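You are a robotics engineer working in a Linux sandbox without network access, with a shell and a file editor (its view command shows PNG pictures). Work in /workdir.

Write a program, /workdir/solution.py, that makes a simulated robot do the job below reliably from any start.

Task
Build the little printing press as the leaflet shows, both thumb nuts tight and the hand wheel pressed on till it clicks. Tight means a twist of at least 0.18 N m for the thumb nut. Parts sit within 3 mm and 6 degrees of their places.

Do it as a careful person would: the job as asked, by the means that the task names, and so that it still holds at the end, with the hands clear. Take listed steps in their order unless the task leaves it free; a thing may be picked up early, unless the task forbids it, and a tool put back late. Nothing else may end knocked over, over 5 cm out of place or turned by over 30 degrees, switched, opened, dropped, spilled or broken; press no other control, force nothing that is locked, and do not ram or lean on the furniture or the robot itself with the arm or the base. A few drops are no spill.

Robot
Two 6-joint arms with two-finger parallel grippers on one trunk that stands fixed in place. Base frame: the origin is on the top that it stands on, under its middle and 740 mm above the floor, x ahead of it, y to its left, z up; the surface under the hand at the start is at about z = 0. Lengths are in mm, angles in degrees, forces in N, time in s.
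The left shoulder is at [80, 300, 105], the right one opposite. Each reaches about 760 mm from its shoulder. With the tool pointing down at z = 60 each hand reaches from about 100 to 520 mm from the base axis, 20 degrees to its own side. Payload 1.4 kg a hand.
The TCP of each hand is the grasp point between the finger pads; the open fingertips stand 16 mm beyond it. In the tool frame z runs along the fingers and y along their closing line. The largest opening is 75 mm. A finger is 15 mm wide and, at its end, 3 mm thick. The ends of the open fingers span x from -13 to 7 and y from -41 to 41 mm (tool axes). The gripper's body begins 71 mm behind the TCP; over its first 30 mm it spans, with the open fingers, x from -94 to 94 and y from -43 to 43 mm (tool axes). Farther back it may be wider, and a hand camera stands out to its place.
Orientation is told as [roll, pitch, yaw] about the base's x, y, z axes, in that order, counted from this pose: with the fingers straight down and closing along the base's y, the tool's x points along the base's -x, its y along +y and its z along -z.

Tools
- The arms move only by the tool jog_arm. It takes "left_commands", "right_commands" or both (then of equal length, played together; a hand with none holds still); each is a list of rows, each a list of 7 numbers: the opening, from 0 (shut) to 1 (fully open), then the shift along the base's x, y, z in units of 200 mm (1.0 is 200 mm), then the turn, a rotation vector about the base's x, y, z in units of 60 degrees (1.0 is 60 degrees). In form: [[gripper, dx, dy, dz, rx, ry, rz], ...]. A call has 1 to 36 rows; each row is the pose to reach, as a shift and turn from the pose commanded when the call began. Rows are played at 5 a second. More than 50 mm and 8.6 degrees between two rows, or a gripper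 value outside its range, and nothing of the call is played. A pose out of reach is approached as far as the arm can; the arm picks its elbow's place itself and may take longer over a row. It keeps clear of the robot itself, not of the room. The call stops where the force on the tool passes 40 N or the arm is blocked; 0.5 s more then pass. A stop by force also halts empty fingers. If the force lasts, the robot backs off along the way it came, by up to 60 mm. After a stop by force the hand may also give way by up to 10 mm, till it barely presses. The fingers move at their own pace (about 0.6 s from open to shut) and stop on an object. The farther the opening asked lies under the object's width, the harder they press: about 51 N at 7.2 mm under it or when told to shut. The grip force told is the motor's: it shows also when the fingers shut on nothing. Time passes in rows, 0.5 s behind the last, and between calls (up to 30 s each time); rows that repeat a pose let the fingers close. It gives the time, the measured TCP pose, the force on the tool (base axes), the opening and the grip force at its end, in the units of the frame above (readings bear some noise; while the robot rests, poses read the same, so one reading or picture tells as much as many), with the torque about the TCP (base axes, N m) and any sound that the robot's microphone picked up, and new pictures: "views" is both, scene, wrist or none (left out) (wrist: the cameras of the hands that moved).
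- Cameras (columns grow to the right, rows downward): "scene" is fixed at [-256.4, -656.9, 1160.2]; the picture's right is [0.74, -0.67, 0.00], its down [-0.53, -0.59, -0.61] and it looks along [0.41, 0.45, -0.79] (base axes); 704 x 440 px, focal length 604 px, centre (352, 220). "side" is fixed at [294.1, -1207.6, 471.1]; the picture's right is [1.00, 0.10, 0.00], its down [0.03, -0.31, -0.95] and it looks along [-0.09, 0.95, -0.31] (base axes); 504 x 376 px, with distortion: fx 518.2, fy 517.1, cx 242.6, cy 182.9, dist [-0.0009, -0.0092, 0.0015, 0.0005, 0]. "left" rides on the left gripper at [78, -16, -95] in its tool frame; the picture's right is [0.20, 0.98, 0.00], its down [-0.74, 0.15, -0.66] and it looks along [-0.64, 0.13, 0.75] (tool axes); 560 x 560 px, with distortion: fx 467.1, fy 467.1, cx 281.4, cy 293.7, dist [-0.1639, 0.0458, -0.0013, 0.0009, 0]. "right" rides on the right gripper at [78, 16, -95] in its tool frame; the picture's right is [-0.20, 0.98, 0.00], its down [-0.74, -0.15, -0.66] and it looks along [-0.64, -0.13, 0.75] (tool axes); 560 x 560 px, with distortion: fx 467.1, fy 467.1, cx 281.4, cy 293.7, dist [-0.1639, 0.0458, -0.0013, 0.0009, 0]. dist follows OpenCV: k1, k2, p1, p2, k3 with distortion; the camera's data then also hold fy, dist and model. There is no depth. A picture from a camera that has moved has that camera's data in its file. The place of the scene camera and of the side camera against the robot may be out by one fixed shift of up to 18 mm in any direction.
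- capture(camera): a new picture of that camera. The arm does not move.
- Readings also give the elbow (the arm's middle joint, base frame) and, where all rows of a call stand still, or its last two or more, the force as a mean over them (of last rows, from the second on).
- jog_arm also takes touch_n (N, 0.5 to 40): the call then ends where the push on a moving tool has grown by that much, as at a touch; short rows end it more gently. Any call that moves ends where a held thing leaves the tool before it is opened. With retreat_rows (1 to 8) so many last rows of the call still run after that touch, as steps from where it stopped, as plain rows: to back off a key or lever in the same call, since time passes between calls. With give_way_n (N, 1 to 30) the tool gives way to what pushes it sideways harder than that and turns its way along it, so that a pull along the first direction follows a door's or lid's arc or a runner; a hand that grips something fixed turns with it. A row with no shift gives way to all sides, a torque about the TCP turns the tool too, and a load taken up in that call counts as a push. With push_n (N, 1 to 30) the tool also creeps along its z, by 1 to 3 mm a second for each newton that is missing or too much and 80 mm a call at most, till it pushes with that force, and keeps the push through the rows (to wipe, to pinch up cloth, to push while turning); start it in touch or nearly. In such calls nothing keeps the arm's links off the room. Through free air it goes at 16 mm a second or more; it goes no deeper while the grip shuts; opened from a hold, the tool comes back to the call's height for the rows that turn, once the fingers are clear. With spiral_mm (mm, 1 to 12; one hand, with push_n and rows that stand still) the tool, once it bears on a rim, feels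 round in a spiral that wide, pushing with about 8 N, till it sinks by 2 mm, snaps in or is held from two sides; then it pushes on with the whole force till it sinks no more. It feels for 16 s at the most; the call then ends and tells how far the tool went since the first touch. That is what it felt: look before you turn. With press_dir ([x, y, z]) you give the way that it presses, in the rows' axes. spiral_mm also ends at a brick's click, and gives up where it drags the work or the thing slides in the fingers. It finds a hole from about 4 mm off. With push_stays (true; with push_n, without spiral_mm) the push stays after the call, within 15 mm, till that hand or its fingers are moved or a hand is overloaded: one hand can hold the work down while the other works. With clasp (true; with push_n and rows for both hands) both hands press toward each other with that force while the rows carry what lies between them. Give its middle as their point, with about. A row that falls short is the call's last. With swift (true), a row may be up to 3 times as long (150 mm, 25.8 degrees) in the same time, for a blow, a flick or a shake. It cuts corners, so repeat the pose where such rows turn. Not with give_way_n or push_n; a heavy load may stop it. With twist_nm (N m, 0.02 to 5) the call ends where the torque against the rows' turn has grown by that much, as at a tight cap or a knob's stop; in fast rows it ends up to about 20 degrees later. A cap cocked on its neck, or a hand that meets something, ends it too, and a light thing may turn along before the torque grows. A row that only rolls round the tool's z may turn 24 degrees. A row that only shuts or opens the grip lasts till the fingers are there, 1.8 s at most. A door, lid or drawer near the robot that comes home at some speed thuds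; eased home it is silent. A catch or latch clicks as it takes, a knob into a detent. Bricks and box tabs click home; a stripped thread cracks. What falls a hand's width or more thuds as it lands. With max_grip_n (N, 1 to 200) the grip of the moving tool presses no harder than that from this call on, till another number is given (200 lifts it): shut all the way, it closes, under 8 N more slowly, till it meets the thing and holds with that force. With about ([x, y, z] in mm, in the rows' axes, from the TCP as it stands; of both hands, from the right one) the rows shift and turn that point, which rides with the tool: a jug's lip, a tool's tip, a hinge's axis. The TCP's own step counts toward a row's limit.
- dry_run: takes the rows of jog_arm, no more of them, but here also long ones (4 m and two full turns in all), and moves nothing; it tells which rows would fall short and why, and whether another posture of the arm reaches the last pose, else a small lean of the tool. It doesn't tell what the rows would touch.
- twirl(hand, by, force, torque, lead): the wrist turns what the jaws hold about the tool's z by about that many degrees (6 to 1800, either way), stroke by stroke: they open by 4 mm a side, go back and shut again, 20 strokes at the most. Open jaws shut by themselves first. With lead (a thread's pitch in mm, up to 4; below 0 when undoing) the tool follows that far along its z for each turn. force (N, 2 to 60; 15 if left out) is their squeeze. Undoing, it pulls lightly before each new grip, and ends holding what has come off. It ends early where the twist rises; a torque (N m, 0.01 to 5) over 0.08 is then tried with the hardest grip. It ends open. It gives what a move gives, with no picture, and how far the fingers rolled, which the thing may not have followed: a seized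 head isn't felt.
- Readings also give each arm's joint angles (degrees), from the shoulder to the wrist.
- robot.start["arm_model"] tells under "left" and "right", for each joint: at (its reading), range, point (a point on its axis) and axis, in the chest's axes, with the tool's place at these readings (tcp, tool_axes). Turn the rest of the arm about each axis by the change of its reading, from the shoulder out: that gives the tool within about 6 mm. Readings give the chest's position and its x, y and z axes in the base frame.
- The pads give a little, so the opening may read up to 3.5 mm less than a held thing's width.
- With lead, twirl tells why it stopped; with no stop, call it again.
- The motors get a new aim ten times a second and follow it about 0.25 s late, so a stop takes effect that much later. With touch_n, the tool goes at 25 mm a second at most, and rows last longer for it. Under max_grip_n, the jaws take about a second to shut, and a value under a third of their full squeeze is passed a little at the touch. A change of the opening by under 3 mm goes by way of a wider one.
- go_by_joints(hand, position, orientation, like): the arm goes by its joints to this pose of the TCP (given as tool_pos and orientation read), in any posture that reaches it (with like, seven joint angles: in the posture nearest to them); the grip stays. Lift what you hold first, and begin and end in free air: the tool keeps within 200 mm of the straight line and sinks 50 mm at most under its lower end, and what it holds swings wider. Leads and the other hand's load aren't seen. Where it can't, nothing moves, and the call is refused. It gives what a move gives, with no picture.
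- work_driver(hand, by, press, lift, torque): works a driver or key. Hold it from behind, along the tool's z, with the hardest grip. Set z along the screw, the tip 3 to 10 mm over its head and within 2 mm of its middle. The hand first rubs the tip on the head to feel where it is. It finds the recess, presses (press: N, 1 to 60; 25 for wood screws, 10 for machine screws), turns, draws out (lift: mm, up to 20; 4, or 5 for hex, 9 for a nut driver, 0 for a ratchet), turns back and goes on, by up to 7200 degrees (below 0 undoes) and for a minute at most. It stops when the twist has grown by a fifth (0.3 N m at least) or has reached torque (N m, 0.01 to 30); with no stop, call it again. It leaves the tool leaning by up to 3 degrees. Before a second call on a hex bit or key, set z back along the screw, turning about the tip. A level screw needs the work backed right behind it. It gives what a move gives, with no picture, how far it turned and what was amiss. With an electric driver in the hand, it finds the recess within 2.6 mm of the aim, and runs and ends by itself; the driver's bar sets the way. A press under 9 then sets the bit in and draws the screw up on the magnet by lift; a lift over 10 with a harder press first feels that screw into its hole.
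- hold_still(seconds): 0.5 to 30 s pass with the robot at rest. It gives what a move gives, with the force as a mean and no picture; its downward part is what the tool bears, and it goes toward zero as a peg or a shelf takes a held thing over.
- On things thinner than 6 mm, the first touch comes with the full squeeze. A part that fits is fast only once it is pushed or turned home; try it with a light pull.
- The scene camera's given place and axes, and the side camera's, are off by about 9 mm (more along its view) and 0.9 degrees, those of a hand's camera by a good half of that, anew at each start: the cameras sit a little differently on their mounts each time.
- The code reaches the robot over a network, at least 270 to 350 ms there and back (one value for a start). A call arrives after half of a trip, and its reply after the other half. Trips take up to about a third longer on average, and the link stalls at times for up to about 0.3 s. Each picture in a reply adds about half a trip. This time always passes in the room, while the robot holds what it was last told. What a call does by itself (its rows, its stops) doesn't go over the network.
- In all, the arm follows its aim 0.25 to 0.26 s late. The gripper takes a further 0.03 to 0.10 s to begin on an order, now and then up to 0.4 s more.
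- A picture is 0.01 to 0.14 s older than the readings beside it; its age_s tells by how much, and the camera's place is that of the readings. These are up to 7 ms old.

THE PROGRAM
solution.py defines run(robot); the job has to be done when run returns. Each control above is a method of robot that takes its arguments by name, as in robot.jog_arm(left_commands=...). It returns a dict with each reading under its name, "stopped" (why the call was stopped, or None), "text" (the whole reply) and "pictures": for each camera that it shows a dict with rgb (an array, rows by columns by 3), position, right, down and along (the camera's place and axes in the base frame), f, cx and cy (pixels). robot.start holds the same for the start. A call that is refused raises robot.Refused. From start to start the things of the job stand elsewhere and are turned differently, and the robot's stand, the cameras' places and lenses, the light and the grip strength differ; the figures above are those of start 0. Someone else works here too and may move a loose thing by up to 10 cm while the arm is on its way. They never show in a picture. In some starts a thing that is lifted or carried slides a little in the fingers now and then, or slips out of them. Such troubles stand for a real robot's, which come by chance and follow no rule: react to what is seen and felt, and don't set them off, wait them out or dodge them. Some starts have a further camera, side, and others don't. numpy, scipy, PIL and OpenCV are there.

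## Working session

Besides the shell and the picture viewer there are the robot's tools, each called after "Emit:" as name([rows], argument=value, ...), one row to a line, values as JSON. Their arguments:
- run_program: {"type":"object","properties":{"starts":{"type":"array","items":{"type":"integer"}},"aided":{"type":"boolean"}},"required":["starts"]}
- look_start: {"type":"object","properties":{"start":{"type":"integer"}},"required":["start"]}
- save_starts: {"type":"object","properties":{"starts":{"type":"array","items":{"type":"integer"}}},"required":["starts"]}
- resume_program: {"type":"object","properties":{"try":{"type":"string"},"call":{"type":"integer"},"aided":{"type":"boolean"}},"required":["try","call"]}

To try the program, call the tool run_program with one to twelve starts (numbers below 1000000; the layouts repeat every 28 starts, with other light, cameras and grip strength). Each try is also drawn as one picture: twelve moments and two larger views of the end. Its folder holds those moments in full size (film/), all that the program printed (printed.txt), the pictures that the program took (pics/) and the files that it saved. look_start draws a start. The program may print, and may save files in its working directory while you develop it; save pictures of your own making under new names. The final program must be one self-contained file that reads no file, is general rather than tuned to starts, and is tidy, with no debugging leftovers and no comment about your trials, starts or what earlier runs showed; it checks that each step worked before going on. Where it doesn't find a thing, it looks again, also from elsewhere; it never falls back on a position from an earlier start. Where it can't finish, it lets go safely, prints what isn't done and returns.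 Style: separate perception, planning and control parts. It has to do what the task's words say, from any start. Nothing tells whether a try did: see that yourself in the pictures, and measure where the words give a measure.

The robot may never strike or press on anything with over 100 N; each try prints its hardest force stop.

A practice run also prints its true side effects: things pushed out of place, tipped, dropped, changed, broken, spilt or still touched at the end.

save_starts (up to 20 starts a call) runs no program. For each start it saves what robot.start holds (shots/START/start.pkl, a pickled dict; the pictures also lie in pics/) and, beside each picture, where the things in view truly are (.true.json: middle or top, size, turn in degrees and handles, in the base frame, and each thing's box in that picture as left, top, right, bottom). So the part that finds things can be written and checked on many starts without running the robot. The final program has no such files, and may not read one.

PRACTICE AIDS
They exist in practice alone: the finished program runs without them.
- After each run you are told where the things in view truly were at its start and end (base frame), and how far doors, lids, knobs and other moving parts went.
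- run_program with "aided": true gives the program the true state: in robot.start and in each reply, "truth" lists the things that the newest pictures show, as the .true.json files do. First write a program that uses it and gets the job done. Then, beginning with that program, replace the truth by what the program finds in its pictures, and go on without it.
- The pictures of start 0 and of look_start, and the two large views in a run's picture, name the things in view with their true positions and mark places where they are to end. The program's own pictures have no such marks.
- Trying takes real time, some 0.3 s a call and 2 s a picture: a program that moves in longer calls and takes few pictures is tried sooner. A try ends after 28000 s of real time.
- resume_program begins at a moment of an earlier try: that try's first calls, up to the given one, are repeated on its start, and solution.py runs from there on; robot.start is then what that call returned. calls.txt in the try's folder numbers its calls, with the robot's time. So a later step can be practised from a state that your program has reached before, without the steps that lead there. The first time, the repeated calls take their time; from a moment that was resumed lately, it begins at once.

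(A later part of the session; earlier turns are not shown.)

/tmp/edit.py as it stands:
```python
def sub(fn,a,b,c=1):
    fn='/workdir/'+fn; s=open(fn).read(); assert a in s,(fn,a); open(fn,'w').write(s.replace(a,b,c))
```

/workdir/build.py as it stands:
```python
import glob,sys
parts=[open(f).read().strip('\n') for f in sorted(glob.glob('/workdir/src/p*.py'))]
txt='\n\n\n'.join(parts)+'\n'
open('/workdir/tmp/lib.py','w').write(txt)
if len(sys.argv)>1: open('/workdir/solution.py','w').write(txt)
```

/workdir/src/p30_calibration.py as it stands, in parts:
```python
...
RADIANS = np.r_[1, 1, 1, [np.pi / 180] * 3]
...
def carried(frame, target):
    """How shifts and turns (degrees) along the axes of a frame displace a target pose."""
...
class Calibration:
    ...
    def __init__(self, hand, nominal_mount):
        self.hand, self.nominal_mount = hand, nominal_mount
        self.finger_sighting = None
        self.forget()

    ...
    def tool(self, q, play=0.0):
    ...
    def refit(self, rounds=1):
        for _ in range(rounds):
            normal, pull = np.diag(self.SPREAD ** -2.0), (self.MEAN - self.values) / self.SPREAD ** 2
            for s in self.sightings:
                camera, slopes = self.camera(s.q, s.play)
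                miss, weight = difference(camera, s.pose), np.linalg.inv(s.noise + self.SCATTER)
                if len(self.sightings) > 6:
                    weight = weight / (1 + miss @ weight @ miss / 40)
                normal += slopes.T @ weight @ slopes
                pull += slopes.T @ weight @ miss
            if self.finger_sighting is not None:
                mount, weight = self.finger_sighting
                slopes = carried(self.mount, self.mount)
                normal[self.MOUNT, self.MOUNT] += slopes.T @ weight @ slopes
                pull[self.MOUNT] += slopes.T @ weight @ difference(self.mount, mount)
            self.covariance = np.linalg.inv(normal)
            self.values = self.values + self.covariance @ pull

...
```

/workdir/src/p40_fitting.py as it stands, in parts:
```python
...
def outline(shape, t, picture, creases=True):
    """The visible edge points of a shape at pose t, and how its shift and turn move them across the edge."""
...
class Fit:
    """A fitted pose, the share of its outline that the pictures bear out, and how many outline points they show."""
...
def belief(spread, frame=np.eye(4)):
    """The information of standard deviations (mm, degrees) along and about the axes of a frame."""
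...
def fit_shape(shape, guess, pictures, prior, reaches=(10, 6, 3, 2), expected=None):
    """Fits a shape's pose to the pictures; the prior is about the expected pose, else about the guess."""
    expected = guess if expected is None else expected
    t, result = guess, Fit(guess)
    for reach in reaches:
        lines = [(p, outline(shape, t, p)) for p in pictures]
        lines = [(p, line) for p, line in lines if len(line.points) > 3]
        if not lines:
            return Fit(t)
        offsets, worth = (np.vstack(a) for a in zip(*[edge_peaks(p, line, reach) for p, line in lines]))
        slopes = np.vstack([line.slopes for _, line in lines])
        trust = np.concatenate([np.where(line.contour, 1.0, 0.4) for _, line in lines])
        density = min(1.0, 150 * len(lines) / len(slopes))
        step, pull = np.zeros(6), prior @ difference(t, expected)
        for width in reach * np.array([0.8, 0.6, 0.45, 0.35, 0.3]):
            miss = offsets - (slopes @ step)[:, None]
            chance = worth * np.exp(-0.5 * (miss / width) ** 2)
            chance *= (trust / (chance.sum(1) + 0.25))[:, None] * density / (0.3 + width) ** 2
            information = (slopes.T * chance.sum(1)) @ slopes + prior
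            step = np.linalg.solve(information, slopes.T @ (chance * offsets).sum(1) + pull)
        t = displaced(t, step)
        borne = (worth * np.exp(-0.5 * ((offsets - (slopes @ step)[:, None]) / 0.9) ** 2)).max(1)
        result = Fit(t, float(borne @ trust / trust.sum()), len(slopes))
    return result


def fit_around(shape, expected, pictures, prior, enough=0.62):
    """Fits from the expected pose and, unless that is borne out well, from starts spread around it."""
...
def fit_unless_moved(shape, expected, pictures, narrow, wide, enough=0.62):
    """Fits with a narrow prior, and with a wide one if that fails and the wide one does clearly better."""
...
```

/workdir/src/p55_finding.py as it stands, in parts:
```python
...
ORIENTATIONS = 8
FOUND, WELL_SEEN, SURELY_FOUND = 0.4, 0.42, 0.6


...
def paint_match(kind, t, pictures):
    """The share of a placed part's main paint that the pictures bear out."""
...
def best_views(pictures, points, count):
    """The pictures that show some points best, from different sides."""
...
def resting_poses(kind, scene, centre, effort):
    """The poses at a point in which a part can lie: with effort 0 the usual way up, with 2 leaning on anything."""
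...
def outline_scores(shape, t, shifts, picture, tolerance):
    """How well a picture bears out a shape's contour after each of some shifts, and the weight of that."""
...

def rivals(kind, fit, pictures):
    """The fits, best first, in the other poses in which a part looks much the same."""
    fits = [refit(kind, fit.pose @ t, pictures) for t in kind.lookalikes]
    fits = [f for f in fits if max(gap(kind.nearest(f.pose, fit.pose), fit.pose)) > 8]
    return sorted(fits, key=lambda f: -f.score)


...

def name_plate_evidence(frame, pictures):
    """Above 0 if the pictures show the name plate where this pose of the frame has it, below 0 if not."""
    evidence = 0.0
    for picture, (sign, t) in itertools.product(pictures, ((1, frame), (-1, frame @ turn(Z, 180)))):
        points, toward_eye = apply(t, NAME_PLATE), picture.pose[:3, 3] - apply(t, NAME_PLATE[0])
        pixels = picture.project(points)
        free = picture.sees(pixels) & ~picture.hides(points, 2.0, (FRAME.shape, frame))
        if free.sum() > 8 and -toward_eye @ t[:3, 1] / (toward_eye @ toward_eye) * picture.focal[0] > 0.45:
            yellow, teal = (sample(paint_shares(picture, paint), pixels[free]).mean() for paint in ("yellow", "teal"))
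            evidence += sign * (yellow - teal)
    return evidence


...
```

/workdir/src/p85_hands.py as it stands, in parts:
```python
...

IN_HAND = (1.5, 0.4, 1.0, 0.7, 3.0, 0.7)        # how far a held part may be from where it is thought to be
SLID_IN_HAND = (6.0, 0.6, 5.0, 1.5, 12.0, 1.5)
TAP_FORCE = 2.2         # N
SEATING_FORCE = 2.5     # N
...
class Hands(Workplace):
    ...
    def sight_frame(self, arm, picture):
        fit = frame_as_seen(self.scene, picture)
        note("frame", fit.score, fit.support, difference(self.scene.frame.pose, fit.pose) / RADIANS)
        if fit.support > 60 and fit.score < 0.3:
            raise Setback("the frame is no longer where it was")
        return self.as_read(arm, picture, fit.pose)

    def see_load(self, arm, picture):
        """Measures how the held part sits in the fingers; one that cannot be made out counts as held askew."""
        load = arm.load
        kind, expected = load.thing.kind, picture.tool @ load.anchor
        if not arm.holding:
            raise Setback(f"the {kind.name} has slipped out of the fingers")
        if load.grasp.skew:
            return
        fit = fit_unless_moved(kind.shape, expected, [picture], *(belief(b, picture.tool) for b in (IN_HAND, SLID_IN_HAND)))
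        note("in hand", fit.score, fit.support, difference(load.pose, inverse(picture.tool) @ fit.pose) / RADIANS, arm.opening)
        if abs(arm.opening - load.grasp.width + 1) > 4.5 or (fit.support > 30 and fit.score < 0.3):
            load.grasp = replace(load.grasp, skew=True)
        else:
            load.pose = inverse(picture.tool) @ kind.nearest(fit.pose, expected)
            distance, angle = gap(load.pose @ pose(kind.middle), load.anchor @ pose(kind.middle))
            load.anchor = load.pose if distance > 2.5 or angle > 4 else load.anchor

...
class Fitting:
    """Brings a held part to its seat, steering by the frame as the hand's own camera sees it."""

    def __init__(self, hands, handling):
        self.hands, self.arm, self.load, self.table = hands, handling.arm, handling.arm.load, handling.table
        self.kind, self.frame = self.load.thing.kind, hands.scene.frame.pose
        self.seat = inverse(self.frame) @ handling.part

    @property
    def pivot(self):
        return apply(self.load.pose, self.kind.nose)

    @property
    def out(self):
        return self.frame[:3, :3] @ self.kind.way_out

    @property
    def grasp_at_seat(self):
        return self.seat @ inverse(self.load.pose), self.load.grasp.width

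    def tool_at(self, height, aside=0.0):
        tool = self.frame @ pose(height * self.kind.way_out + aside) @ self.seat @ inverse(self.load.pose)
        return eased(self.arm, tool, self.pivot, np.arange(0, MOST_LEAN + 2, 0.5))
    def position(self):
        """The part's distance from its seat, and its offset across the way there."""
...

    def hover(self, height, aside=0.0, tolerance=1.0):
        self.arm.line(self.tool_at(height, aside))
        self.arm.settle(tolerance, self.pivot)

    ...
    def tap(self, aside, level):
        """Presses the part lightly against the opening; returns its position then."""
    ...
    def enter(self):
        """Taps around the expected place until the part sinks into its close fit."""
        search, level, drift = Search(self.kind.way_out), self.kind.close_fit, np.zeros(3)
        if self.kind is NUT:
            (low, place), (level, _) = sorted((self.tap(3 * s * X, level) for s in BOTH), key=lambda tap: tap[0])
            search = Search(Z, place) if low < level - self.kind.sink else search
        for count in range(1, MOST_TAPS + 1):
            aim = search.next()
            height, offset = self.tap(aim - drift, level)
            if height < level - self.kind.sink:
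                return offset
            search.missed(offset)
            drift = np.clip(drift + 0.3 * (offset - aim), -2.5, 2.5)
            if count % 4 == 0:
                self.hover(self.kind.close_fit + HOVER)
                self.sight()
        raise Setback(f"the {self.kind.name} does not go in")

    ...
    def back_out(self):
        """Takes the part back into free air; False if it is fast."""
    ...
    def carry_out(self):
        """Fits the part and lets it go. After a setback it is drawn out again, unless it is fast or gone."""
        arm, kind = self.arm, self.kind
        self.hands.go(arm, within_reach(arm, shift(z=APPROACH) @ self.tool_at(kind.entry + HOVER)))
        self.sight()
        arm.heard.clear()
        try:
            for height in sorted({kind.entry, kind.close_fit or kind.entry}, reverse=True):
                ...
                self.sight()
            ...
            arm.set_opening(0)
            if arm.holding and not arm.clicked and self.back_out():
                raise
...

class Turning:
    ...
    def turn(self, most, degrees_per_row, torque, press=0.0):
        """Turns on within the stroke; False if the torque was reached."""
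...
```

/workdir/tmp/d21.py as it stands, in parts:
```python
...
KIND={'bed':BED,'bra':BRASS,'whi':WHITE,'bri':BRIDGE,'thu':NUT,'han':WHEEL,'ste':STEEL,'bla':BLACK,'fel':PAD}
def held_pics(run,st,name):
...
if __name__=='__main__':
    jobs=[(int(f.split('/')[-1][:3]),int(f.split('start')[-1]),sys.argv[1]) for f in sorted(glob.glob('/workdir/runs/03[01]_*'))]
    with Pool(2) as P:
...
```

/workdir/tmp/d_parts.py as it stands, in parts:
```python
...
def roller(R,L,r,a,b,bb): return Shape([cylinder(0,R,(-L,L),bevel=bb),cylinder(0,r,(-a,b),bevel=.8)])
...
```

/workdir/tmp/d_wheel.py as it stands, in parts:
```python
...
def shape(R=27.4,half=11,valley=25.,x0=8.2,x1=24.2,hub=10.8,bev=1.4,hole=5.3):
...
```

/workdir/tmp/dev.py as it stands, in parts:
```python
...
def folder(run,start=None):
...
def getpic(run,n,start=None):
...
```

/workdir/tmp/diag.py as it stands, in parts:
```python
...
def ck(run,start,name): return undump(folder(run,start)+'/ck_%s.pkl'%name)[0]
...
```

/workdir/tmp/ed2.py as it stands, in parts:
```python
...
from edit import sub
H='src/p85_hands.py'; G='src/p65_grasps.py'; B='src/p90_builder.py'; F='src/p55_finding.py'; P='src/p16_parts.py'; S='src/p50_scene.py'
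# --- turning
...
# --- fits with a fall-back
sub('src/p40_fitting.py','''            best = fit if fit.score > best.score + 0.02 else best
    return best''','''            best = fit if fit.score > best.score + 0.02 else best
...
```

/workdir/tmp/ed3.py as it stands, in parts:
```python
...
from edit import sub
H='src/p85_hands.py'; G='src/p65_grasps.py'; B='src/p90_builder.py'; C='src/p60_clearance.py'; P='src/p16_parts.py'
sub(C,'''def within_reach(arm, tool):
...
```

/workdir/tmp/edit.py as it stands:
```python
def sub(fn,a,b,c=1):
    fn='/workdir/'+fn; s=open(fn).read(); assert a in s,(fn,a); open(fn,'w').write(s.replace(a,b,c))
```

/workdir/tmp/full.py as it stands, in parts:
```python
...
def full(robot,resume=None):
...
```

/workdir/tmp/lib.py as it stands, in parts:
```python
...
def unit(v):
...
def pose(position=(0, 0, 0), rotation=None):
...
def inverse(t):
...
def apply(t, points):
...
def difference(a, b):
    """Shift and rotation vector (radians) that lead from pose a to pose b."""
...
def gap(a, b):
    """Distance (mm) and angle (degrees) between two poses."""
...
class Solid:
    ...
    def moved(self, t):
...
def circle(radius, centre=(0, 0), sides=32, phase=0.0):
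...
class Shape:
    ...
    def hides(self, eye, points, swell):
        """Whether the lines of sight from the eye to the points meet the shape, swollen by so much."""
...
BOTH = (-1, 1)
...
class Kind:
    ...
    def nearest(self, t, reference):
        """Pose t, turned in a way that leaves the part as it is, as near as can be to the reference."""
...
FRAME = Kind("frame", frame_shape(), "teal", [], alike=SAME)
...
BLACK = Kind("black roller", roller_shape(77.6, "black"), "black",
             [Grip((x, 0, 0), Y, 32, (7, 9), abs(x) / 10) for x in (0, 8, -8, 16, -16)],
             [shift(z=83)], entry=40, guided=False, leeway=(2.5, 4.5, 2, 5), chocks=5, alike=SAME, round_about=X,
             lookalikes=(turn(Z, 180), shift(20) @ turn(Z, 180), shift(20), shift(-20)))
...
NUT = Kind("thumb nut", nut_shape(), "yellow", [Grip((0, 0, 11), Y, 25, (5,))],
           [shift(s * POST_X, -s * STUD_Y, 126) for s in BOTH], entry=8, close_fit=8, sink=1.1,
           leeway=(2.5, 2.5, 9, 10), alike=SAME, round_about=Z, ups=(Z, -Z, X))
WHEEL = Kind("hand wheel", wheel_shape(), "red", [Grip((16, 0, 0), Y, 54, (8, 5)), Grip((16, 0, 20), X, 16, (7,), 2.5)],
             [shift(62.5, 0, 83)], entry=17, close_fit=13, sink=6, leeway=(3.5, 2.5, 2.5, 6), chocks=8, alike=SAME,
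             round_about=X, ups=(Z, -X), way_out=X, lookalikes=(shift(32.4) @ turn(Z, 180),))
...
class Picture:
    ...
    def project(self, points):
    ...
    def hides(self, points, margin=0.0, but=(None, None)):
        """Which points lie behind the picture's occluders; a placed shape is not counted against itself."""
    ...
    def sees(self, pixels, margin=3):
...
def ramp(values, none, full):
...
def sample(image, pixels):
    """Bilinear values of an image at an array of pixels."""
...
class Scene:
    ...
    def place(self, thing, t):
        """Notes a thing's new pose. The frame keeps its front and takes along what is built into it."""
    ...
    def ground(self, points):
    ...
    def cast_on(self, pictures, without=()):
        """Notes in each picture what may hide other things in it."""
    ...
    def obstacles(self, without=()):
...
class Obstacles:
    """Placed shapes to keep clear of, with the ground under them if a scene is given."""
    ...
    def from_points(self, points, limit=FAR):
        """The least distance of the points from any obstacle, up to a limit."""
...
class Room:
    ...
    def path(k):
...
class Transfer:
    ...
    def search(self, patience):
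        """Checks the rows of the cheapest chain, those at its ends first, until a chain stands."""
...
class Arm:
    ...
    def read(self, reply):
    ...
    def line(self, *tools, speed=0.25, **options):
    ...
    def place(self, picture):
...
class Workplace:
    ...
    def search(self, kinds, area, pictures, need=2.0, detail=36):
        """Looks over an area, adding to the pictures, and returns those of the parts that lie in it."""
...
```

```bash
cd /workdir; for s in 132 133 134 136 137 139 140 143 145 150 156 124; do for n in thumb0 thumb1; do sed -n "/BEGIN $n/,/DONE $n/p" runs/031_start$s/dev.txt | grep ' tap ' | head -4 | sed -E 's/.*tap //; s/ +/ /g; s/ 0\. ?\]/]/g' | tr '\n' '|'; echo " $s"; done; done
```

```text
 132
 132
[-3. -0. -0.] 1.5 0.5 [-3.2 -0.3]|[3. 0.] 1.5 -0.1 [ 2.9 -0.]|[0. 0.] 1.5 -2.3 [ 0.2 -0.]| 133
 133
[-3. -0. -0.] 6.4 -1.8 [-1.7 0.2]|[3. 0.] 6.4 0.1 [ 1.5 -0.7]|[-1.7 0.2] 6.4 -1.6 [-0.7 0.9]| 134
[-3. -0. -0.] 2.1 0.1 [-2.8 -0.5]|[3. 0.] 2.1 0.1 [2.6 0.2]|[0. 0.] 2.1 -2.0 [-0.1 0.2]| 134
[-3. -0. -0.] 2.3 0.6 [-2.2 0.]|[3. 0.] 2.3 0.8 [2.8 0.1]|[0. 0.] 2.3 -2.1 [0.5 0.3]| 136
[-3. -0. -0.] 2.6 1.1 [-2.6 0.2]|[3. 0.] 2.5 1.2 [ 2.9 -0.3]|[0. 0.] 2.6 0.1 [ 0.2 -0.1]|[-0.6 0.2] 2.6 0.1 [-0.9 0.]| 136
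[-3. -0. -0.] 2.5 -0.2 [-3.9 0.8]|[3. 0.] 2.5 0.4 [2.6 0.1]|[0. 0.] 2.5 -0.3 [ 1. -0.5]|[-0.5 0.1] 2.5 -0.4 [-3. 1.7]| 137
[-3. -0. -0.] 3.2 -2.7 [-0.7 0.6]|[3. 0.] 3.2 -2.6 [-0. 0.4]|[0. 0.] 3.2 0.4 [ 0.2 -0.1]|[-0.6 0.2] 3.2 0.8 [-0. -0.2]| 137
[-3. -0. -0.] 2.1 -0.2 [-2.9 -0.4]|[3. 0.] 2.1 -0.3 [2.5 0.2]|[0. 0.] 2.1 -2.0 [-0.1 -0.6]| 139
[-3. -0. -0.] 2.2 0.4 [-2.9 0.4]|[3. 0.] 2.1 0.2 [2.3 0.2]|[0. 0.] 2.2 -2.1 [-0.1 0.1]| 139
[-3. -0. -0.] 3.7 -3.1 [-1.1 0.1]|[3. 0.] 3.7 -1.2 [3.3 0.6]|[-1.1 0.1] 3.7 -2.0 [-1. 0.3]| 140
[-3. -0. -0.] 3.4 -0.4 [-2.8 -0.8]|[3. 0.] 3.4 -0.2 [1.9 0.4]|[0. 0.] 3.4 -1.8 [-0. -0.2]| 140
[-3. -0. -0.] 4.1 -0.2 [-2.3 -0.4]|[3. 0.] 4.1 -0.6 [ 2.4 -0.3]|[0. 0.] 4.1 -2.1 [0.3 0.3]| 143
[-3. -0. -0.] 2.1 -1.8 [-3.1 0.3]|[3. 0.] 2.1 -1.8 [ 3.1 -0.1]|[0. 0.] 2.1 -2.2 [ 0.6 -0.2]| 143
[-3. -0. -0.] 2.3 0.7 [-2.3 0.5]|[3. 0.] 2.3 -1.2 [1.3 0.9]|[1.3 0.9] 2.3 -1.9 [1.1 1.]| 145
[-3. -0. -0.] 4.5 -0.6 [-4.1 -1.5]|[3. 0.] 4.5 -0.2 [ 2.2 -1.2]|[0. 0.] 4.5 -2.3 [0.3 0.2]| 145
[-3. -0. -0.] 3.6 0.1 [-2.9 0.2]|[3. 0.] 3.6 0.3 [3.1 0.1]|[0. 0.] 3.6 -1.9 [0.8 0.4]| 150
[-3. -0. -0.] 1.6 0.3 [-2.6 -0.2]|[3. 0.] 1.5 0.6 [ 3.5 -0.1]|[0. 0.] 1.5 -1.8 [0.7 0.1]| 150
[-3. -0. -0.] 1.7 -0.2 [-3.5 0.]|[3. 0.] 1.7 0.0 [ 3.1 -0.2]|[0. 0.] 1.7 -1.9 [0.7 0.4]| 156
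[-3. -0. -0.] 6.0 -0.6 [-2.2 -1.1]|[3. 0.] 6.0 -0.7 [ 3.3 -1.4]|[0. 0.] 6.0 -2.0 [ 0.1 -0.1]| 156
[-3. -0. -0.] 1.5 0.5 [-2.7 0.]|[3. 0.] 1.5 0.9 [3.8 0.1]|[0. 0.] 1.5 -2.2 [-0.2 0.2]| 124
[-3. -0. -0.] 5.0 -0.4 [-2.9 -0.2]|[3. 0.] 5.0 -0.5 [1.8 0.4]|[0. 0.] 5.0 -1.9 [ 0.1 -1.2]| 124
```

```bash
cd /workdir; for a in "136 thumb1" "137 thumb0"; do set -- $a; sed -n "/BEGIN $2/,/DONE $2/p" runs/031_start$1/dev.txt | grep -E ' tap |in hand|frame|release' | head -24 | sed -E 's/^\[[^]]*\] +//; s/ +/ /g' ; echo; done; sed -n "/BEGIN bridge0/,/END/p" runs/031_start133/dev.txt | grep -E '!!|tap|release|plan' | cut -c1-260 | head -14
```

```text
p156 in hand 0.68 99 [-1.3 -0. 0.3 -0.2 -3. 0.1] 24.3
p157 in hand 0.68 99 [ 0.3 -0. -0.4 0.3 0.5 -0.1] 24.3
p157 frame 0.73 128 [ 0.2 0.5 -0.1 0.1 -0. 0. ]
p158 in hand 0.68 98 [ 0.2 -0.1 -0.2 0.2 0.3 -0.1] 24.3
p158 frame 0.73 125 [ 0.3 0.3 -0.2 0.1 -0. -0.2]
p158 tap [-3. -0. -0.] 2.6 1.1 [-2.6 0.2 0. ]
p158 tap [3. 0. 0.] 2.5 1.2 [ 2.9 -0.3 0. ]
p158 tap [0. 0. 0.] 2.6 0.1 [ 0.2 -0.1 0. ]
p158 tap [-0.6 0.2 0. ] 2.6 0.1 [-0.9 0. 0. ]
p158 tap [0.1 0.8 0. ] 2.5 -1.7 [0.7 1.4 0. ]
p158 release 7.03 [0.9 1.1 0. ]
p162 frame 0.71 217 [-0.5 -0.5 0.1 0.3 0.1 0. ]

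p124 in hand 0.66 98 [-0.2 0.1 0.3 0. 0.2 -0. ] 24.2
p125 in hand 0.74 97 [-0.1 0.1 0.1 -0. -0.3 -0. ] 24.2
p125 frame 0.78 191 [-0.2 -0. 0.2 0. 0. -0.1]
p126 in hand 0.71 97 [-0. 0. 0. -0. -0. 0.] 24.2
p126 frame 0.77 172 [-0.2 -0. 0.1 -0. 0. -0.1]
p126 tap [-3. -0. -0.] 2.5 -0.2 [-3.9 0.8 0. ]
p126 tap [3. 0. 0.] 2.5 0.4 [2.6 0.1 0. ]
p126 tap [0. 0. 0.] 2.5 -0.3 [ 1. -0.5 0. ]
p126 tap [-0.5 0.1 0. ] 2.5 -0.4 [-3. 1.7 0. ]
p126 tap [ 0.4 -0.4 0. ] 2.5 -0.3 [ 0.9 -0.6 0. ]
p126 tap [ 0. -0.2 0. ] 2.5 -2.3 [-0.3 0.2 0. ]
p126 release 5.95 [0.2 1.4 0. ]
p129 frame 0.81 200 [ 0.3 0.1 0.1 -0.1 0. 0. ]

[416 175/1751s]  p104 plan ['l tcp[ 425. -174.   26.] lean45 w26 q[-42.  53.  57.  33.  31.  35.] g[10.  0. -5.]', 'l tcp[208. 154. 136.] lean45 w26 q[-38. -50. 139.  45.   4.   3.] g[10.  0. -5.]']
[430 176/1783s]  p106 plan ['l tcp[208. 154. 135.] lean45 w26 q[-38. -50. 139.  45.   4.   3.] g[10.  0. -3.]']
[438 177/1813s]  p108 tap [0. 0. 0.] 4.6 -7.3 [-0.9 -0.3  0. ]
[439 177/1818s]   !! the left arm stopped: left hand out of reach, approached as far as the arm can
[448 178/1853s]  p110 plan ['l tcp[208. 153. 135.] lean45 w26 q[-38. -50. 139.  45.   4.   3.] g[10.  0. -3.]']
[460 179/1897s]  p112 tap [0. 0. 0.] 4.6 -8.5 [-1.3 -0.1  0. ]
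[461 179/1903s]   !! the left arm stopped: left hand out of reach, approached as far as the arm can
[470 180/1937s]  p114 plan ['l tcp[208. 154. 134.] lean45 w26 q[-38. -50. 139.  45.   4.   3.] g[10.  0. -3.]']
[483 182/1981s]  p116 tap [0. 0. 0.] 4.6 -8.4 [-1.3 -0.2  0. ]
[484 182/1985s]   !! the left arm stopped: left hand out of reach, approached as far as the arm can
[493 183/2021s]  p118 plan ['l tcp[384. 249.  33.] lean31 w26 q[  0.  -1. 129.  22.  15.  23.] g[10.  0. -3.]', 'l tcp[385. 248.  24.] lean15 w26 q[ -3.  12. 114.  40.   7.  22.] g[  5.   0. -11.]', 'l tcp[211. 150. 142.] lean15 w26 q[-39. -18. 115.  68.   3. 
[509 186/2072s]  p121 plan ['l tcp[385. 248.  24.] lean15 w26 q[ -4.  12. 114.  40.   7.  22.] g[  5.   0. -11.]', 'l tcp[211. 150. 142.] lean15 w26 q[-39. -18. 115.  68.   3.   3.] g[  5.   0. -11.]']
[523 187/2099s]  p123 plan ['l tcp[211. 151. 141.] lean15 w26 q[-39. -18. 115.  68.   3.   3.] g[  6.   0. -10.]']
[532 188/2124s]  p125 tap [0. 0. 0.] 1.4 -5.6 [-1.2  0.4  0. ]
```

```bash
cd /workdir; cat tmp/lg.py; python3 tmp/lg.py 31 132 207 226 | cut -c1-200; for s in 133 134 136 137 139 140 143 145 150 156 124; do sed -n "/BEGIN bed0/,/DONE bed0/p" runs/031_start$s/dev.txt | grep -E ' tap | set |sits' | sed -E 's/^\[[^]]*\] +p[0-9]+ //; s/ +/ /g; s/ 0\. ?\]/]/g; s/\[0. 0.\] //' | tr '\n' '|'; echo " $s"; done
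```

```text
"""lg.py RUN START A B: calls"""
from dev import *
from builtins import print
log=pickle.load(open(folder(int(sys.argv[1]),int(sys.argv[2]))+'/log.pkl','rb'))
for n,name,k,rep in log:
    if int(sys.argv[3])<=n<=int(sys.argv[4]):
        h=[x for x in('left','right') if x+'_commands' in k]
        if not h: print(n,name,k); continue
        h=h[0]; rows=np.array(k[h+'_commands'])
        print(n,h[0],len(rows),(rows[-1]*[75,200,200,200,60,60,60]).round(1),rep[h+'_tool_pos'],np.round(rep[h+'_joint angles']),'F',np.round(rep[h+'_contact_force']),rep['stopped'] or '',{a:b for a,b in rep.items() if 'reach' in a or a=='heard'} or '')
207 capture {'camera': 'left'}
208 l 7 [  0.   -0.6  -1.  -17.    3.1   3.    0.8] [180.5, 171.1, 165.0] [ 40. -14.   0. 107.  87.  95.  48.] F [0. 2. 4.]  
209 l 4 [ 0.   5.5 -3.8 -7.4  0.4 -0.   0.1] [180.9, 167.9, 163.2] [ 41. -13.   0. 107.  86.  94.  48.] F [-1.  3.  9.]  
210 l 4 [ 0.   5.1 -1.  -5.9  0.7 -0.5  0.2] [181.8, 167.2, 161.6] [ 40. -12.   0. 107.  86.  94.  48.] F [-1.  6.  8.]  
211 l 4 [ 0.   4.1 -0.2 -4.3  0.5 -0.9  0.5] [182.6, 167.0, 159.0] [ 40. -12.   0. 107.  86.  94.  48.] F [-0.  3. 13.]  
212 l 4 [ 0.   0.9  2.2 -1.6  0.9 -0.4  0.4] [182.5, 167.1, 158.3] [ 41. -12.   0. 108.  86.  94.  48.] F [ 2.  5. 12.]  
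213 capture {'camera': 'left'}
214 l 6 [ 0.   3.9 -0.2 -3.5  1.5 -0.4 -1.7] [184.5, 166.0, 157.6] [ 41. -11.   0. 107.  86.  94.  48.] F [-1.  3. 16.]  
215 l 6 [ 0.  -0.5  2.8 -2.7  1.1  0.  -0.4] [185.1, 166.0, 154.0] [ 41. -11.   0. 108.  85.  95.  48.] F [ 0.  4. 14.]  
216 l 6 [ 0.   0.7 -0.7 -0.2  0.1  0.1  0.1] [184.9, 165.8, 152.6] [ 41. -10.   0. 108.  85.  95.  48.] F [ 0.  4. 14.]  
217 l 6 [ 0.   0.5 -0.   1.3 -0.2 -0.3  0. ] [185.2, 165.6, 152.7] [ 41. -10.   0. 107.  85.  95.  48.] F [ 0.  3. 14.]  
218 l 6 [ 0.  -0.1  0.4  1.3 -0.3 -0.3  0.1] [185.4, 165.5, 153.0] [ 41. -10.   0. 108.  85.  95.  48.] F [ 0.  2. 12.]  
219 l 9 [ 0.  -2.1  6.1 -9.2  2.   0.6 -0.2] [195.3, 177.4, 126.3] [ 42.  -8.   0. 112.  82. 100.  49.] F [-1. -1. -1.]  
220 l 9 [  0.   -0.6  -4.3 -48.8  -2.   -0.7   0.2] [196.5, 165.3, 96.2] [ 42. -11.   0. 120.  71.  98.  49.] F [-3.  2. 13.]  
221 l 4 [ 0.  -4.6  0.6 -1.1 -0.5  1.6 -0.5] [195.2, 165.4, 94.6] [ 42. -11.   0. 121.  70.  98.  48.] F [-2.  0. 14.]  
222 l 3 [ 0.  -3.4  0.4  0.4 -0.1  1.4 -0.3] [195.0, 165.5, 94.5] [ 41. -11.   0. 121.  70.  97.  48.] F [-3.  0. 15.]  
223 l 3 [ 0.  -3.2  0.3  0.5  0.1  1.1 -0.1] [194.7, 165.4, 94.6] [ 41. -11.   0. 121.  70.  97.  48.] F [-1.  1. 14.]  
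224 l 2 [ 0.  -3.   0.4  0.5  0.2  0.9  0. ] [194.5, 165.1, 94.5] [ 41. -11.   0. 121.  71.  97.  48.] F [-1.  2. 13.]  
225 capture {'camera': 'left'}
226 l 6 [ 0.  -1.   1.3 -6.5 -2.5  1.   0.3] [192.0, 165.2, 89.8] [ 40. -11.   0. 122.  69.  94.  46.] F [-0. -1. 15.]  
tap 1.7 -6.4 [1.7 2.2]|set 1.31 [1.6 0.]|set [-1. -0.] 0.87 [0.9 0.1]|set [-1.5 -0.1] 1.36 [0.7 0.5]|sits [-0.6 0.4 0.2] 0.27| 133
tap 3.4 -9.5 [-0.8 -4.7]|set 1.09 [0.3 0.8]|set [-0.2 -0.5] 1.43 [-0.9 -0.6]|set [ 0.4 -0.1] 1.36 [0.3 0.5]|sits [-0.2 0.6] 0.36| 134
tap 3.5 -10.3 [1.2 4.1]|set 2.22 [ 0.1 -0.6]|sits [-0.9 -0.8 -0.2] 0.58| 136
tap 3.6 -7.7 [ 0.7 -4.6]|set 1.12 [0. 1.]|set [-0. -0.6] 0.85 [0.5 0.1]|sits [-0. -0.5] 0.21| 137
tap 3.4 -10.2 [0.4 5.6]|set 1.55 [ 0.3 -0.5]|sits [ 0.3 -1.1 -0. ] 0.39| 139
tap 3.0 -2.2 [-0.5 -0.7]|tap [0.3 0.4] 3.0 -2.0 [-0.3 0.1]|tap [0.8 0.2] 3.0 -1.8 [-0. -0.4]|tap [1. 0.7] 3.0 -2.0 [0.1 0.6]|tap [1.5 0.3] 3.0 -2.2 [0.9 0.1]|tap [-0.5 0.6] 3.0 -2.1 [ 0.6 -0.4]|tap [-1. 0.8] 3.0 -2.5 [-0.5 -0.]|tap [-1. 1.5] 3.0 -8.1 [-3.2 -1.5]|set -1.02 [-2.9 0.7]|set [ 1.7 -0.4] 1.87 [-1.8 0.6]|set [ 2.5 -0.7] 2.88 [-1.3 0.5]|sits [0.3 2.2 0.2] 0.56| 140
tap 2.3 -7.3 [0. 2.2]|set 0.26 [-1.1 -0.5]|set [0.6 0.3] 0.92 [ 0. -0.4]|sits [ 0.7 -1. -0.1] 0.45| 143
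tap 3.7 -8.6 [-2.2 5.2]|set 0.64 [-1.6 -0.9]|set [1. 0.5] 1.61 [-1.3 -0.1]|set [1.7 0.6] 3.0 [-0.5 0.4]|sits [ 0.4 0.5 -0.2] 0.57| 145
tap 2.5 -6.9 [-1.7 -2.7]|set 0.55 [-1.7 0.1]|set [ 1. -0.1] 0.73 [-0.5 -0.]|sits [ 0.6 -0.5 -0.2] 0.35| 150
tap 1.5 -5.7 [1.1 1.8]|set 0.74 [0. 0.9]|set [-0. -0.6] 0.71 [-0.2 -0.4]|sits [-0.2 -0.3 0.3] 0.39| 156
tap 2.0 -7.5 [2.2 2.8]|set -0.47 [ 0.4 -0.2]|sits [-0.8 -0.7 -0.1] 0.14| 124
```

```bash
cd /workdir; export OMP_NUM_THREADS=1; cat > tmp/ed1.py <<'E'
import sys; sys.path.insert(0,'/workdir/tmp')
from edit import sub
f='src/p55_finding.py'
s=open('/workdir/'+f).read()
a=s.index('def rivals(kind'); b=s.index('def name_plate_evidence')
new='''def likely_poses(shape, poses, shifts, pictures, tolerance, count):
    """Those of some poses, each with the best of some shifts, whose contours the pictures bear out best."""
    guesses = []
    for t in poses:
        scores = [outline_scores(shape, t, shifts, p, tolerance) for p in pictures]
        total = sum(score * weight for score, weight in scores) / (sum(weight for _, weight in scores) + 2)
        if np.ndim(total):
            guesses.append((total.max(), pose(shifts[np.argmax(total)]) @ t))
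    return [t for _, t in sorted(guesses, key=lambda guess: -guess[0])[:count]]


def gleam(roller, picture):
    """From -1 to 1: whether a picture shows a gleaming shaft where a pose of the black roller has its long end."""
    axis = apply(roller, np.outer(np.arange(61, 75), X))
    across = unit(np.cross(roller[:3, 0], picture.pose[:3, 3] - axis[0]))
    pixels = picture.project(axis[:, None] + np.arange(-4.5, 4.6, 0.5)[:, None] * across)
    free = picture.sees(pixels).all(1) & ~picture.hides(axis, 2.0, (BLACK.shape, roller))
    if free.sum() < 3:
        return 0.0
    return 2 * ramp(np.ptp(np.median(sample(picture.log, pixels[free]).mean(-1), 0)), 0.3, 0.6) - 1


def right_way_round(kind, fit, pictures, head_start=0.0):
    """The best of a fit and those in the other poses in which the part looks much the same; in doubt if it is close."""
    def merit(f):
        return f.score + head_start * (f is fit) + 0.1 * np.mean([kind is BLACK and gleam(f.pose, p) for p in pictures])

    rivals = [refit(kind, fit.pose @ t, pictures) for t in kind.lookalikes]
    rivals = [f for f in rivals if f.score > FOUND and max(gap(kind.nearest(f.pose, fit.pose), fit.pose)) > 8]
    best, *others = sorted([fit] + rivals, key=merit, reverse=True)
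    return replace(best, in_doubt=any(merit(best) - merit(f) < 0.07 for f in others))


def spot(kind, scene, centre, pictures, effort, without=()):
    """The pose of a part near a point that the pictures bear out best."""
    step, radius = (2.0, 12) if kind.small else (4.0, 28)
    centre = np.r_[centre[:2], scene.ground(centre)]
    views = best_views(pictures, centre + np.c_[circle(0.6 * kind.radius, sides=6), np.full(6, 12)], 5)
    across = np.arange(-radius, radius + 0.1, step)
    shifts = np.array(list(itertools.product(across, across, [0] if kind.small else [0, 8])))
    others, best = Obstacles(scene.obstacles(without) + scene.feet, scene), Fit(pose(centre))
    for t in likely_poses(kind.shape, resting_poses(kind, scene, centre, effort), shifts, views[:3], 0.7 * step, 3 + 3 * effort):
        fit = refit(kind, t, views)
        if fit.score > best.score and others.from_points(apply(fit.pose, kind.shape.skin), 1) > -4:
            best = fit
    if best.score > FOUND:
        best = right_way_round(kind, best, views)
    best.score *= ramp(paint_match(kind, best.pose, views), 0.2, 0.5)
    return best


def settle_pose(thing, scene, pictures):
    """The best fit of a lying thing to close pictures, whichever way it may be turned."""
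    kind = thing.kind
    fit = fit_around(kind.shape, thing.pose, pictures, belief((6, 6, 2.5, 5, 5, 10)))
    if kind is not FRAME:
        fit.score *= ramp(paint_match(kind, fit.pose, pictures), 0.2, 0.5)
    for effort, enough in ((1, 1.0 if kind.small or kind.lookalikes else SURELY_FOUND), (2, SURELY_FOUND)):
        if fit.score < enough:
            rival = spot(kind, scene, thing.middle, pictures, effort, [thing])
            fit = rival if rival.score > fit.score + 0.01 else fit
    return right_way_round(kind, fit, pictures) if fit.score > WELL_SEEN else fit


def held_pose(kind, expected, picture):
    """The best fit of a part in the fingers. One picture tells its distance poorly, so several are tried."""
    narrow, wide, usual = (belief(spread, picture.tool) for spread in (IN_HAND, SLID_IN_HAND, 2 * np.array(IN_HAND)))
    fit = fit_unless_moved(kind.shape, expected, [picture], narrow, wide)
    along = unit(picture.tool[:3, 3] - picture.pose[:3, 3])
    others = [fit_shape(kind.shape, pose(d * along) @ fit.pose, [picture], usual, (5, 3, 2), expected) for d in (-4, -2, 0, 2)]
    best = max(others, key=lambda f: f.score)
    return best if best.score > fit.score + 0.03 and not kind.small else fit


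def standing_pose(frame, scene, pictures):
    """The best fit of the frame, which may have been pushed along the board. The less shows, the less it is moved."""
    support = sum(len(outline(FRAME.shape, frame.pose, p).points) for p in pictures)
    if support < ENOUGH_OF_FRAME:
        return Fit(frame.pose)
    if support < MUCH_OF_FRAME:
        return fit_shape(FRAME.shape, frame.pose, pictures, belief(FRAME_STILL))
    return fit_unless_moved(FRAME.shape, frame.pose, pictures, belief(FRAME_STILL), belief(FRAME_PUSHED), 0.5)


def frame_as_seen(scene, picture):
    """The fit of the frame to one picture, whose camera may point a little otherwise than is thought."""
    frame = scene.frame.pose
    fit = standing_pose(scene.frame, scene, [picture])
    if fit.score < 0.62 and fit.support > MUCH_OF_FRAME:
        swings = carried(picture.pose, frame)
        prior = np.linalg.inv(np.linalg.inv(belief(FRAME_STILL)) + swings @ swings.T)
        turned = fit_around(FRAME.shape, frame, [picture], prior)
        fit = turned if turned.score > fit.score + 0.08 else fit
    return fit


def strayed_poses(kind, seat, frame, pictures):
    """Rough poses of a part that lies somewhere in the press, lengthwise of its seat or above it."""
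    reach = np.array([10, 10 if kind.small else 50])
    offsets = itertools.product(*(np.arange(-r, r + 1, 2.5) for r in reach), np.arange(0, kind.entry + 3, 5))
    poses = [frame @ turn(Z, yaw) @ seat for yaw in ((0,) if kind.small else (0, 6, -6))]
    return likely_poses(kind.shape, poses, np.array(list(offsets)) @ frame[:3, :3].T, pictures, 2.0, 3)


def seated_pose(thing, scene, pictures):
    """The best fit of a thing in its seat or on the way there. The pictures are placed by the frame first."""
    fit = standing_pose(scene.frame, scene, pictures)
    if fit.score > FOUND and fit.support > MUCH_OF_FRAME:
        scene.place(scene.frame, fit.pose)
    kind, frame = thing.kind, scene.frame.pose
    for picture in pictures:
        picture.pose = frame @ inverse(frame_as_seen(scene, picture).pose) @ picture.pose

    def fit_at(expected, spread, enough=0.0):
        fit = fit_around(kind.shape, expected, pictures, belief(spread), enough)
        return replace(fit, score=fit.score * ramp(paint_match(kind, fit.pose, pictures), 0.1, 0.3))

    resting, loose = fit_at(frame @ thing.seat, (3, 3, 0.2, 0.3, 0.3, 3), 0.6), []
    for height in np.arange(0, kind.entry + 3, 5):
        if height < kind.leeway[2] or max(fit.score for fit in loose + [resting]) < SURELY_FOUND:
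            loose.append(fit_at(frame @ pose(height * kind.way_out) @ thing.seat, [3] * 6, 0.6 * (height == 0)))
    if max(fit.score for fit in loose + [resting]) < WELL_SEEN + 0.1:
        loose += [fit_at(t, [4] * 6) for t in strayed_poses(kind, thing.seat, frame, pictures)]
    best = max(loose, key=lambda fit: fit.score)
    best = best if best.score > resting.score + 0.04 else resting
    return right_way_round(kind, best, pictures, 0.04) if best.score > FOUND else best


'''
s=s[:a]+new+s[b:]
s=s.replace('''FOUND, WELL_SEEN, SURELY_FOUND = 0.4, 0.42, 0.6
''','''FOUND, WELL_SEEN, SURELY_FOUND = 0.4, 0.42, 0.6     # scores of fits
ENOUGH_OF_FRAME, MUCH_OF_FRAME = 60, 150            # outline points
# How far (mm, degrees) a held part, or the frame, may be from where it is thought to be.
IN_HAND, SLID_IN_HAND = (1.5, 0.4, 1.0, 0.7, 3.0, 0.7), (6.0, 0.6, 5.0, 1.5, 12.0, 1.5)
FRAME_STILL, FRAME_PUSHED = (1, 1, 0.5, 0.15, 0.15, 0.5), (5, 5, 0.5, 0.15, 0.15, 3)
''')
open('/workdir/'+f,'w').write(s)
f='src/p85_hands.py'
sub(f,'''IN_HAND = (1.5, 0.4, 1.0, 0.7, 3.0, 0.7)        # how far a held part may be from where it is thought to be
SLID_IN_HAND = (6.0, 0.6, 5.0, 1.5, 12.0, 1.5)
''','')
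sub(f,'fit = fit_unless_moved(kind.shape, expected, [picture], *(belief(b, picture.tool) for b in (IN_HAND, SLID_IN_HAND)))','fit = held_pose(kind, expected, picture)')
sub(f,'if fit.support > 60 and fit.score < 0.3:','if fit.support > ENOUGH_OF_FRAME and fit.score < 0.3:')
sub(f,'''            (low, place), (level, _) = sorted((self.tap(3 * s * X, level) for s in BOTH), key=lambda tap: tap[0])
''','''            (low, place), (level, other) = sorted((self.tap(3 * s * X, level) for s in BOTH), key=lambda tap: tap[0])
            if level < self.kind.close_fit - self.kind.sink and np.linalg.norm(place - other) < 2:
                return place
''')
sub(f,'''        """Taps around the expected place until the part sinks into its close fit."""''','''        """Taps around the expected place until the part sinks into its close fit.

        A nut sinks so little that the stud's top is felt first, from both sides; it may slip on even then.
        """''')
sub(f,'''            if height < level - self.kind.sink:
                return offset
''','''            if np.linalg.norm(offset) > 10:
                break
            if height < level - self.kind.sink:
                return offset
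''')
sub(f,'''    def hover(self, height''','''    @property
    def may_drop(self):
        """Whether the part is so far in that it finds its seat by itself."""
        (height, offset), kind = self.position(), self.kind
        return kind not in (NUT, WHEEL) and height < min(kind.drop, kind.entry - kind.sink) and np.linalg.norm(offset) < 3

    def hover(self, height''')
sub(f,'''After a setback it is drawn out again, unless it is fast or gone."""''','''After a setback it is drawn out again, unless it is in, fast or gone."""''')
sub(f,'if arm.holding and not arm.clicked and self.back_out():','if arm.holding and not (arm.clicked or self.may_drop) and self.back_out():')
f='src/p40_fitting.py'
sub(f,'''        if not lines:
            return Fit(t)''','''        if sum(len(line.points) for _, line in lines) < 16:
            return Fit(guess)''')
f='src/p30_calibration.py'
sub(f,"        self.finger_sighting = None\n","")
sub(f,'''            if self.finger_sighting is not None:
                mount, weight = self.finger_sighting
                slopes = carried(self.mount, self.mount)
                normal[self.MOUNT, self.MOUNT] += slopes.T @ weight @ slopes
                pull[self.MOUNT] += slopes.T @ weight @ difference(self.mount, mount)
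''','')
E
python3 tmp/ed1.py && python3 build.py
cat > tmp/e4.py <<'E'
import sys,re,glob; sys.path.insert(0,'/workdir/tmp')
from d21 import *
from builtins import print
def one(a):
    run,st,name=a; kind=KIND[name]; out=[]
    for k,(n,s) in enumerate(held_pics(run,st,name)):
        p=getpic(run,n,st)
        if len(p.held)<3 or p.held[-1][0] is not kind.shape: continue
        t=p.tool@p.held[-1][1]; p.occluders=[(sh,p.tool@tt,1.0) for sh,tt in p.held[:2]]
        f0=held_pose(kind,t,p); best=f0
        ray=unit(p.tool[:3,3]-p.pose[:3,3])
        for d,a in itertools.product((-5,-2.5,0,2.5,5),(-4,0,4)):
            g=pose(d*ray)@p.tool@turn(Y,a)@inverse(p.tool)@t
            f=fit_shape(kind.shape,g,[p],belief((3,.4,3,.7,5,.7),p.tool),(5,3,2),t)
            if f.score>best.score: best=f
        mid=pose(kind.middle)
        d=difference(inverse(p.tool)@f0.pose@mid,inverse(p.tool)@best.pose@mid)/RADIANS
        out.append((st,n,k,f0.score,best.score,*d))
    return out
for name in sys.argv[1:]:
    jobs=[(int(f.split('/')[-1][:3]),int(f.split('start')[-1]),name) for f in sorted(glob.glob('/workdir/runs/031_*'))]
    with Pool(2) as P: R=np.array(sum(P.map(one,jobs),[]))
    g=R[:,4]-R[:,3]; dd=np.linalg.norm(R[:,5:8],axis=1)
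    print(name,len(R),'score %.2f'%np.median(R[:,3]),'gain>.05: %d'%(g>.05).sum(),'moved>1.5: %d'%(dd>1.5).sum(),'both %d'%((g>.05)&(dd>1.5)).sum())
    for r in R[(dd>1.5)][:9]: print('   ',r[:3].astype(int),r[3:5].round(2),r[5:11].round(1))
E
python3 tmp/e4.py bed bri
```

```text
bed 36 score 0.76 gain>.05: 1 moved>1.5: 1 both 1
    [137  69   2] [0.66 0.79] [ 2.3  0.1 -0.5 -0.  -2.2 -0.1]
bri 39 score 0.84 gain>.05: 0 moved>1.5: 0 both 0
```

```bash
cd /workdir; export OMP_NUM_THREADS=1; cat > tmp/ed2.py <<'E'
import sys; sys.path.insert(0,'/workdir/tmp')
from edit import sub
f='src/p55_finding.py'
s=open('/workdir/'+f).read()
a=s.index('def held_pose'); b=s.index('def standing_pose')
s=s[:a]+'''def held_pose(kind, expected, picture):
    """The best fit of a part in the fingers. The picture tells a large part's distance poorly, so several are tried."""
    tool = picture.tool
    fit = fit_unless_moved(kind.shape, expected, [picture], belief(IN_HAND, tool), belief(SLID_IN_HAND, tool))
    if kind.small:
        return fit
    along, prior = unit(tool[:3, 3] - picture.pose[:3, 3]), belief(2 * np.array(IN_HAND), tool)
    starts = [pose(distance * along) @ tool @ turn(Y, angle) @ inverse(tool) @ fit.pose
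              for distance, angle in itertools.product((-5, -2.5, 0, 2.5), (-3, 0, 3))]
    best = max((fit_shape(kind.shape, t, [picture], prior, (5, 3, 2), expected) for t in starts), key=lambda f: f.score)
    return best if best.score > fit.score + 0.03 else fit


'''+s[b:]
open('/workdir/'+f,'w').write(s)
E
python3 tmp/ed2.py; python3 build.py; python3 tmp/e4.py bed fel ste bla
cat > tmp/e5.py <<'E'
"""seated_pose regression on recorded examines"""
import sys,re,glob; sys.path.insert(0,'/workdir/tmp')
from diag import *
from multiprocessing import Pool
from builtins import print
order='stock brass0 brass1 steel0 bed0 felt0 black0 white0 white1 bridge0 thumb0 thumb1 hand0'.split()
def one(a):
    run,st=a; f=folder(run,st); L=open(f+'/dev.txt').read().split('\n'); out=[]
    for name in order[1:]:
        if not os.path.exists(f+'/ck_%s.pkl'%name): continue
        i=[k for k,l in enumerate(L) if 'BEGIN '+name in l][0]; j=[k for k,l in enumerate(L) if 'DONE '+name in l][0]
        b=ck(run,st,name); th=b.done[-1]; kn=th.kind.name
        ex=[re.search(r'p(\d+) examine '+kn+r' (\d+) (\S+)',L[n]) for n in range(i,j)]; m=[m for m in ex if m][-1]
        ps=[getpic(run,n,st) for n in range(int(m[1])-int(m[2])+1,int(m[1])+1)]; b.scene.cast_on(ps,[th])
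        t0=time.process_time(); fit=seated_pose(th,b.scene,ps); d=gap(th.kind.nearest(fit.pose,th.pose)@pose(th.kind.middle),th.pose@pose(th.kind.middle))
        if d[0]>0.7 or d[1]>2 or fit.in_doubt or abs(fit.score-float(m[3]))>.05: out.append('%d %s %s>%.2f d %.1f %.1f doubt %d t %.1f'%(st,name,m[3],fit.score,*d,fit.in_doubt,time.process_time()-t0))
    return out
if __name__=='__main__':
    run=int(sys.argv[1])
    with Pool(2) as P:
        for o in P.imap(one,[(run,int(f.split('start')[-1])) for f in sorted(glob.glob('/workdir/runs/%03d_*'%run))]):
            if o: print('\n'.join(o))
E
python3 tmp/e5.py 31
```

```text
bed 36 score 0.77 gain>.05: 0 moved>1.5: 0 both 0
fel 44 score 0.91 gain>.05: 0 moved>1.5: 0 both 0
ste 56 score 0.63 gain>.05: 0 moved>1.5: 2 both 0
    [132  56   3] [0.43 0.44] [-1.6 -0.1  0.3 -0.2  1.6 -0.3]
    [140  60   3] [0.4  0.44] [-5.   0.5  4.9 -0.  -2.   0.1]
bla 48 score 0.74 gain>.05: 0 moved>1.5: 1 both 0
    [137  90   3] [0.61 0.63] [ 2.1  0.1 -0.9 -0.1 -0.9 -0.2]
124 thumb1 0.58>0.61 d 0.4 3.2 doubt 0 t 0.6
134 thumb0 0.61>0.56 d 0.4 2.8 doubt 0 t 1.2
136 thumb0 0.53>0.50 d 0.2 2.9 doubt 0 t 1.3
136 thumb1 0.46>0.41 d 0.5 0.5 doubt 0 t 1.7
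139 bridge0 0.65>0.59 d 0.3 0.1 doubt 0 t 3.6
139 thumb1 0.59>0.62 d 1.0 2.3 doubt 0 t 0.6
145 thumb0 0.6>0.63 d 0.1 3.2 doubt 0 t 0.6
156 thumb1 0.64>0.61 d 0.6 2.4 doubt 0 t 0.4
```

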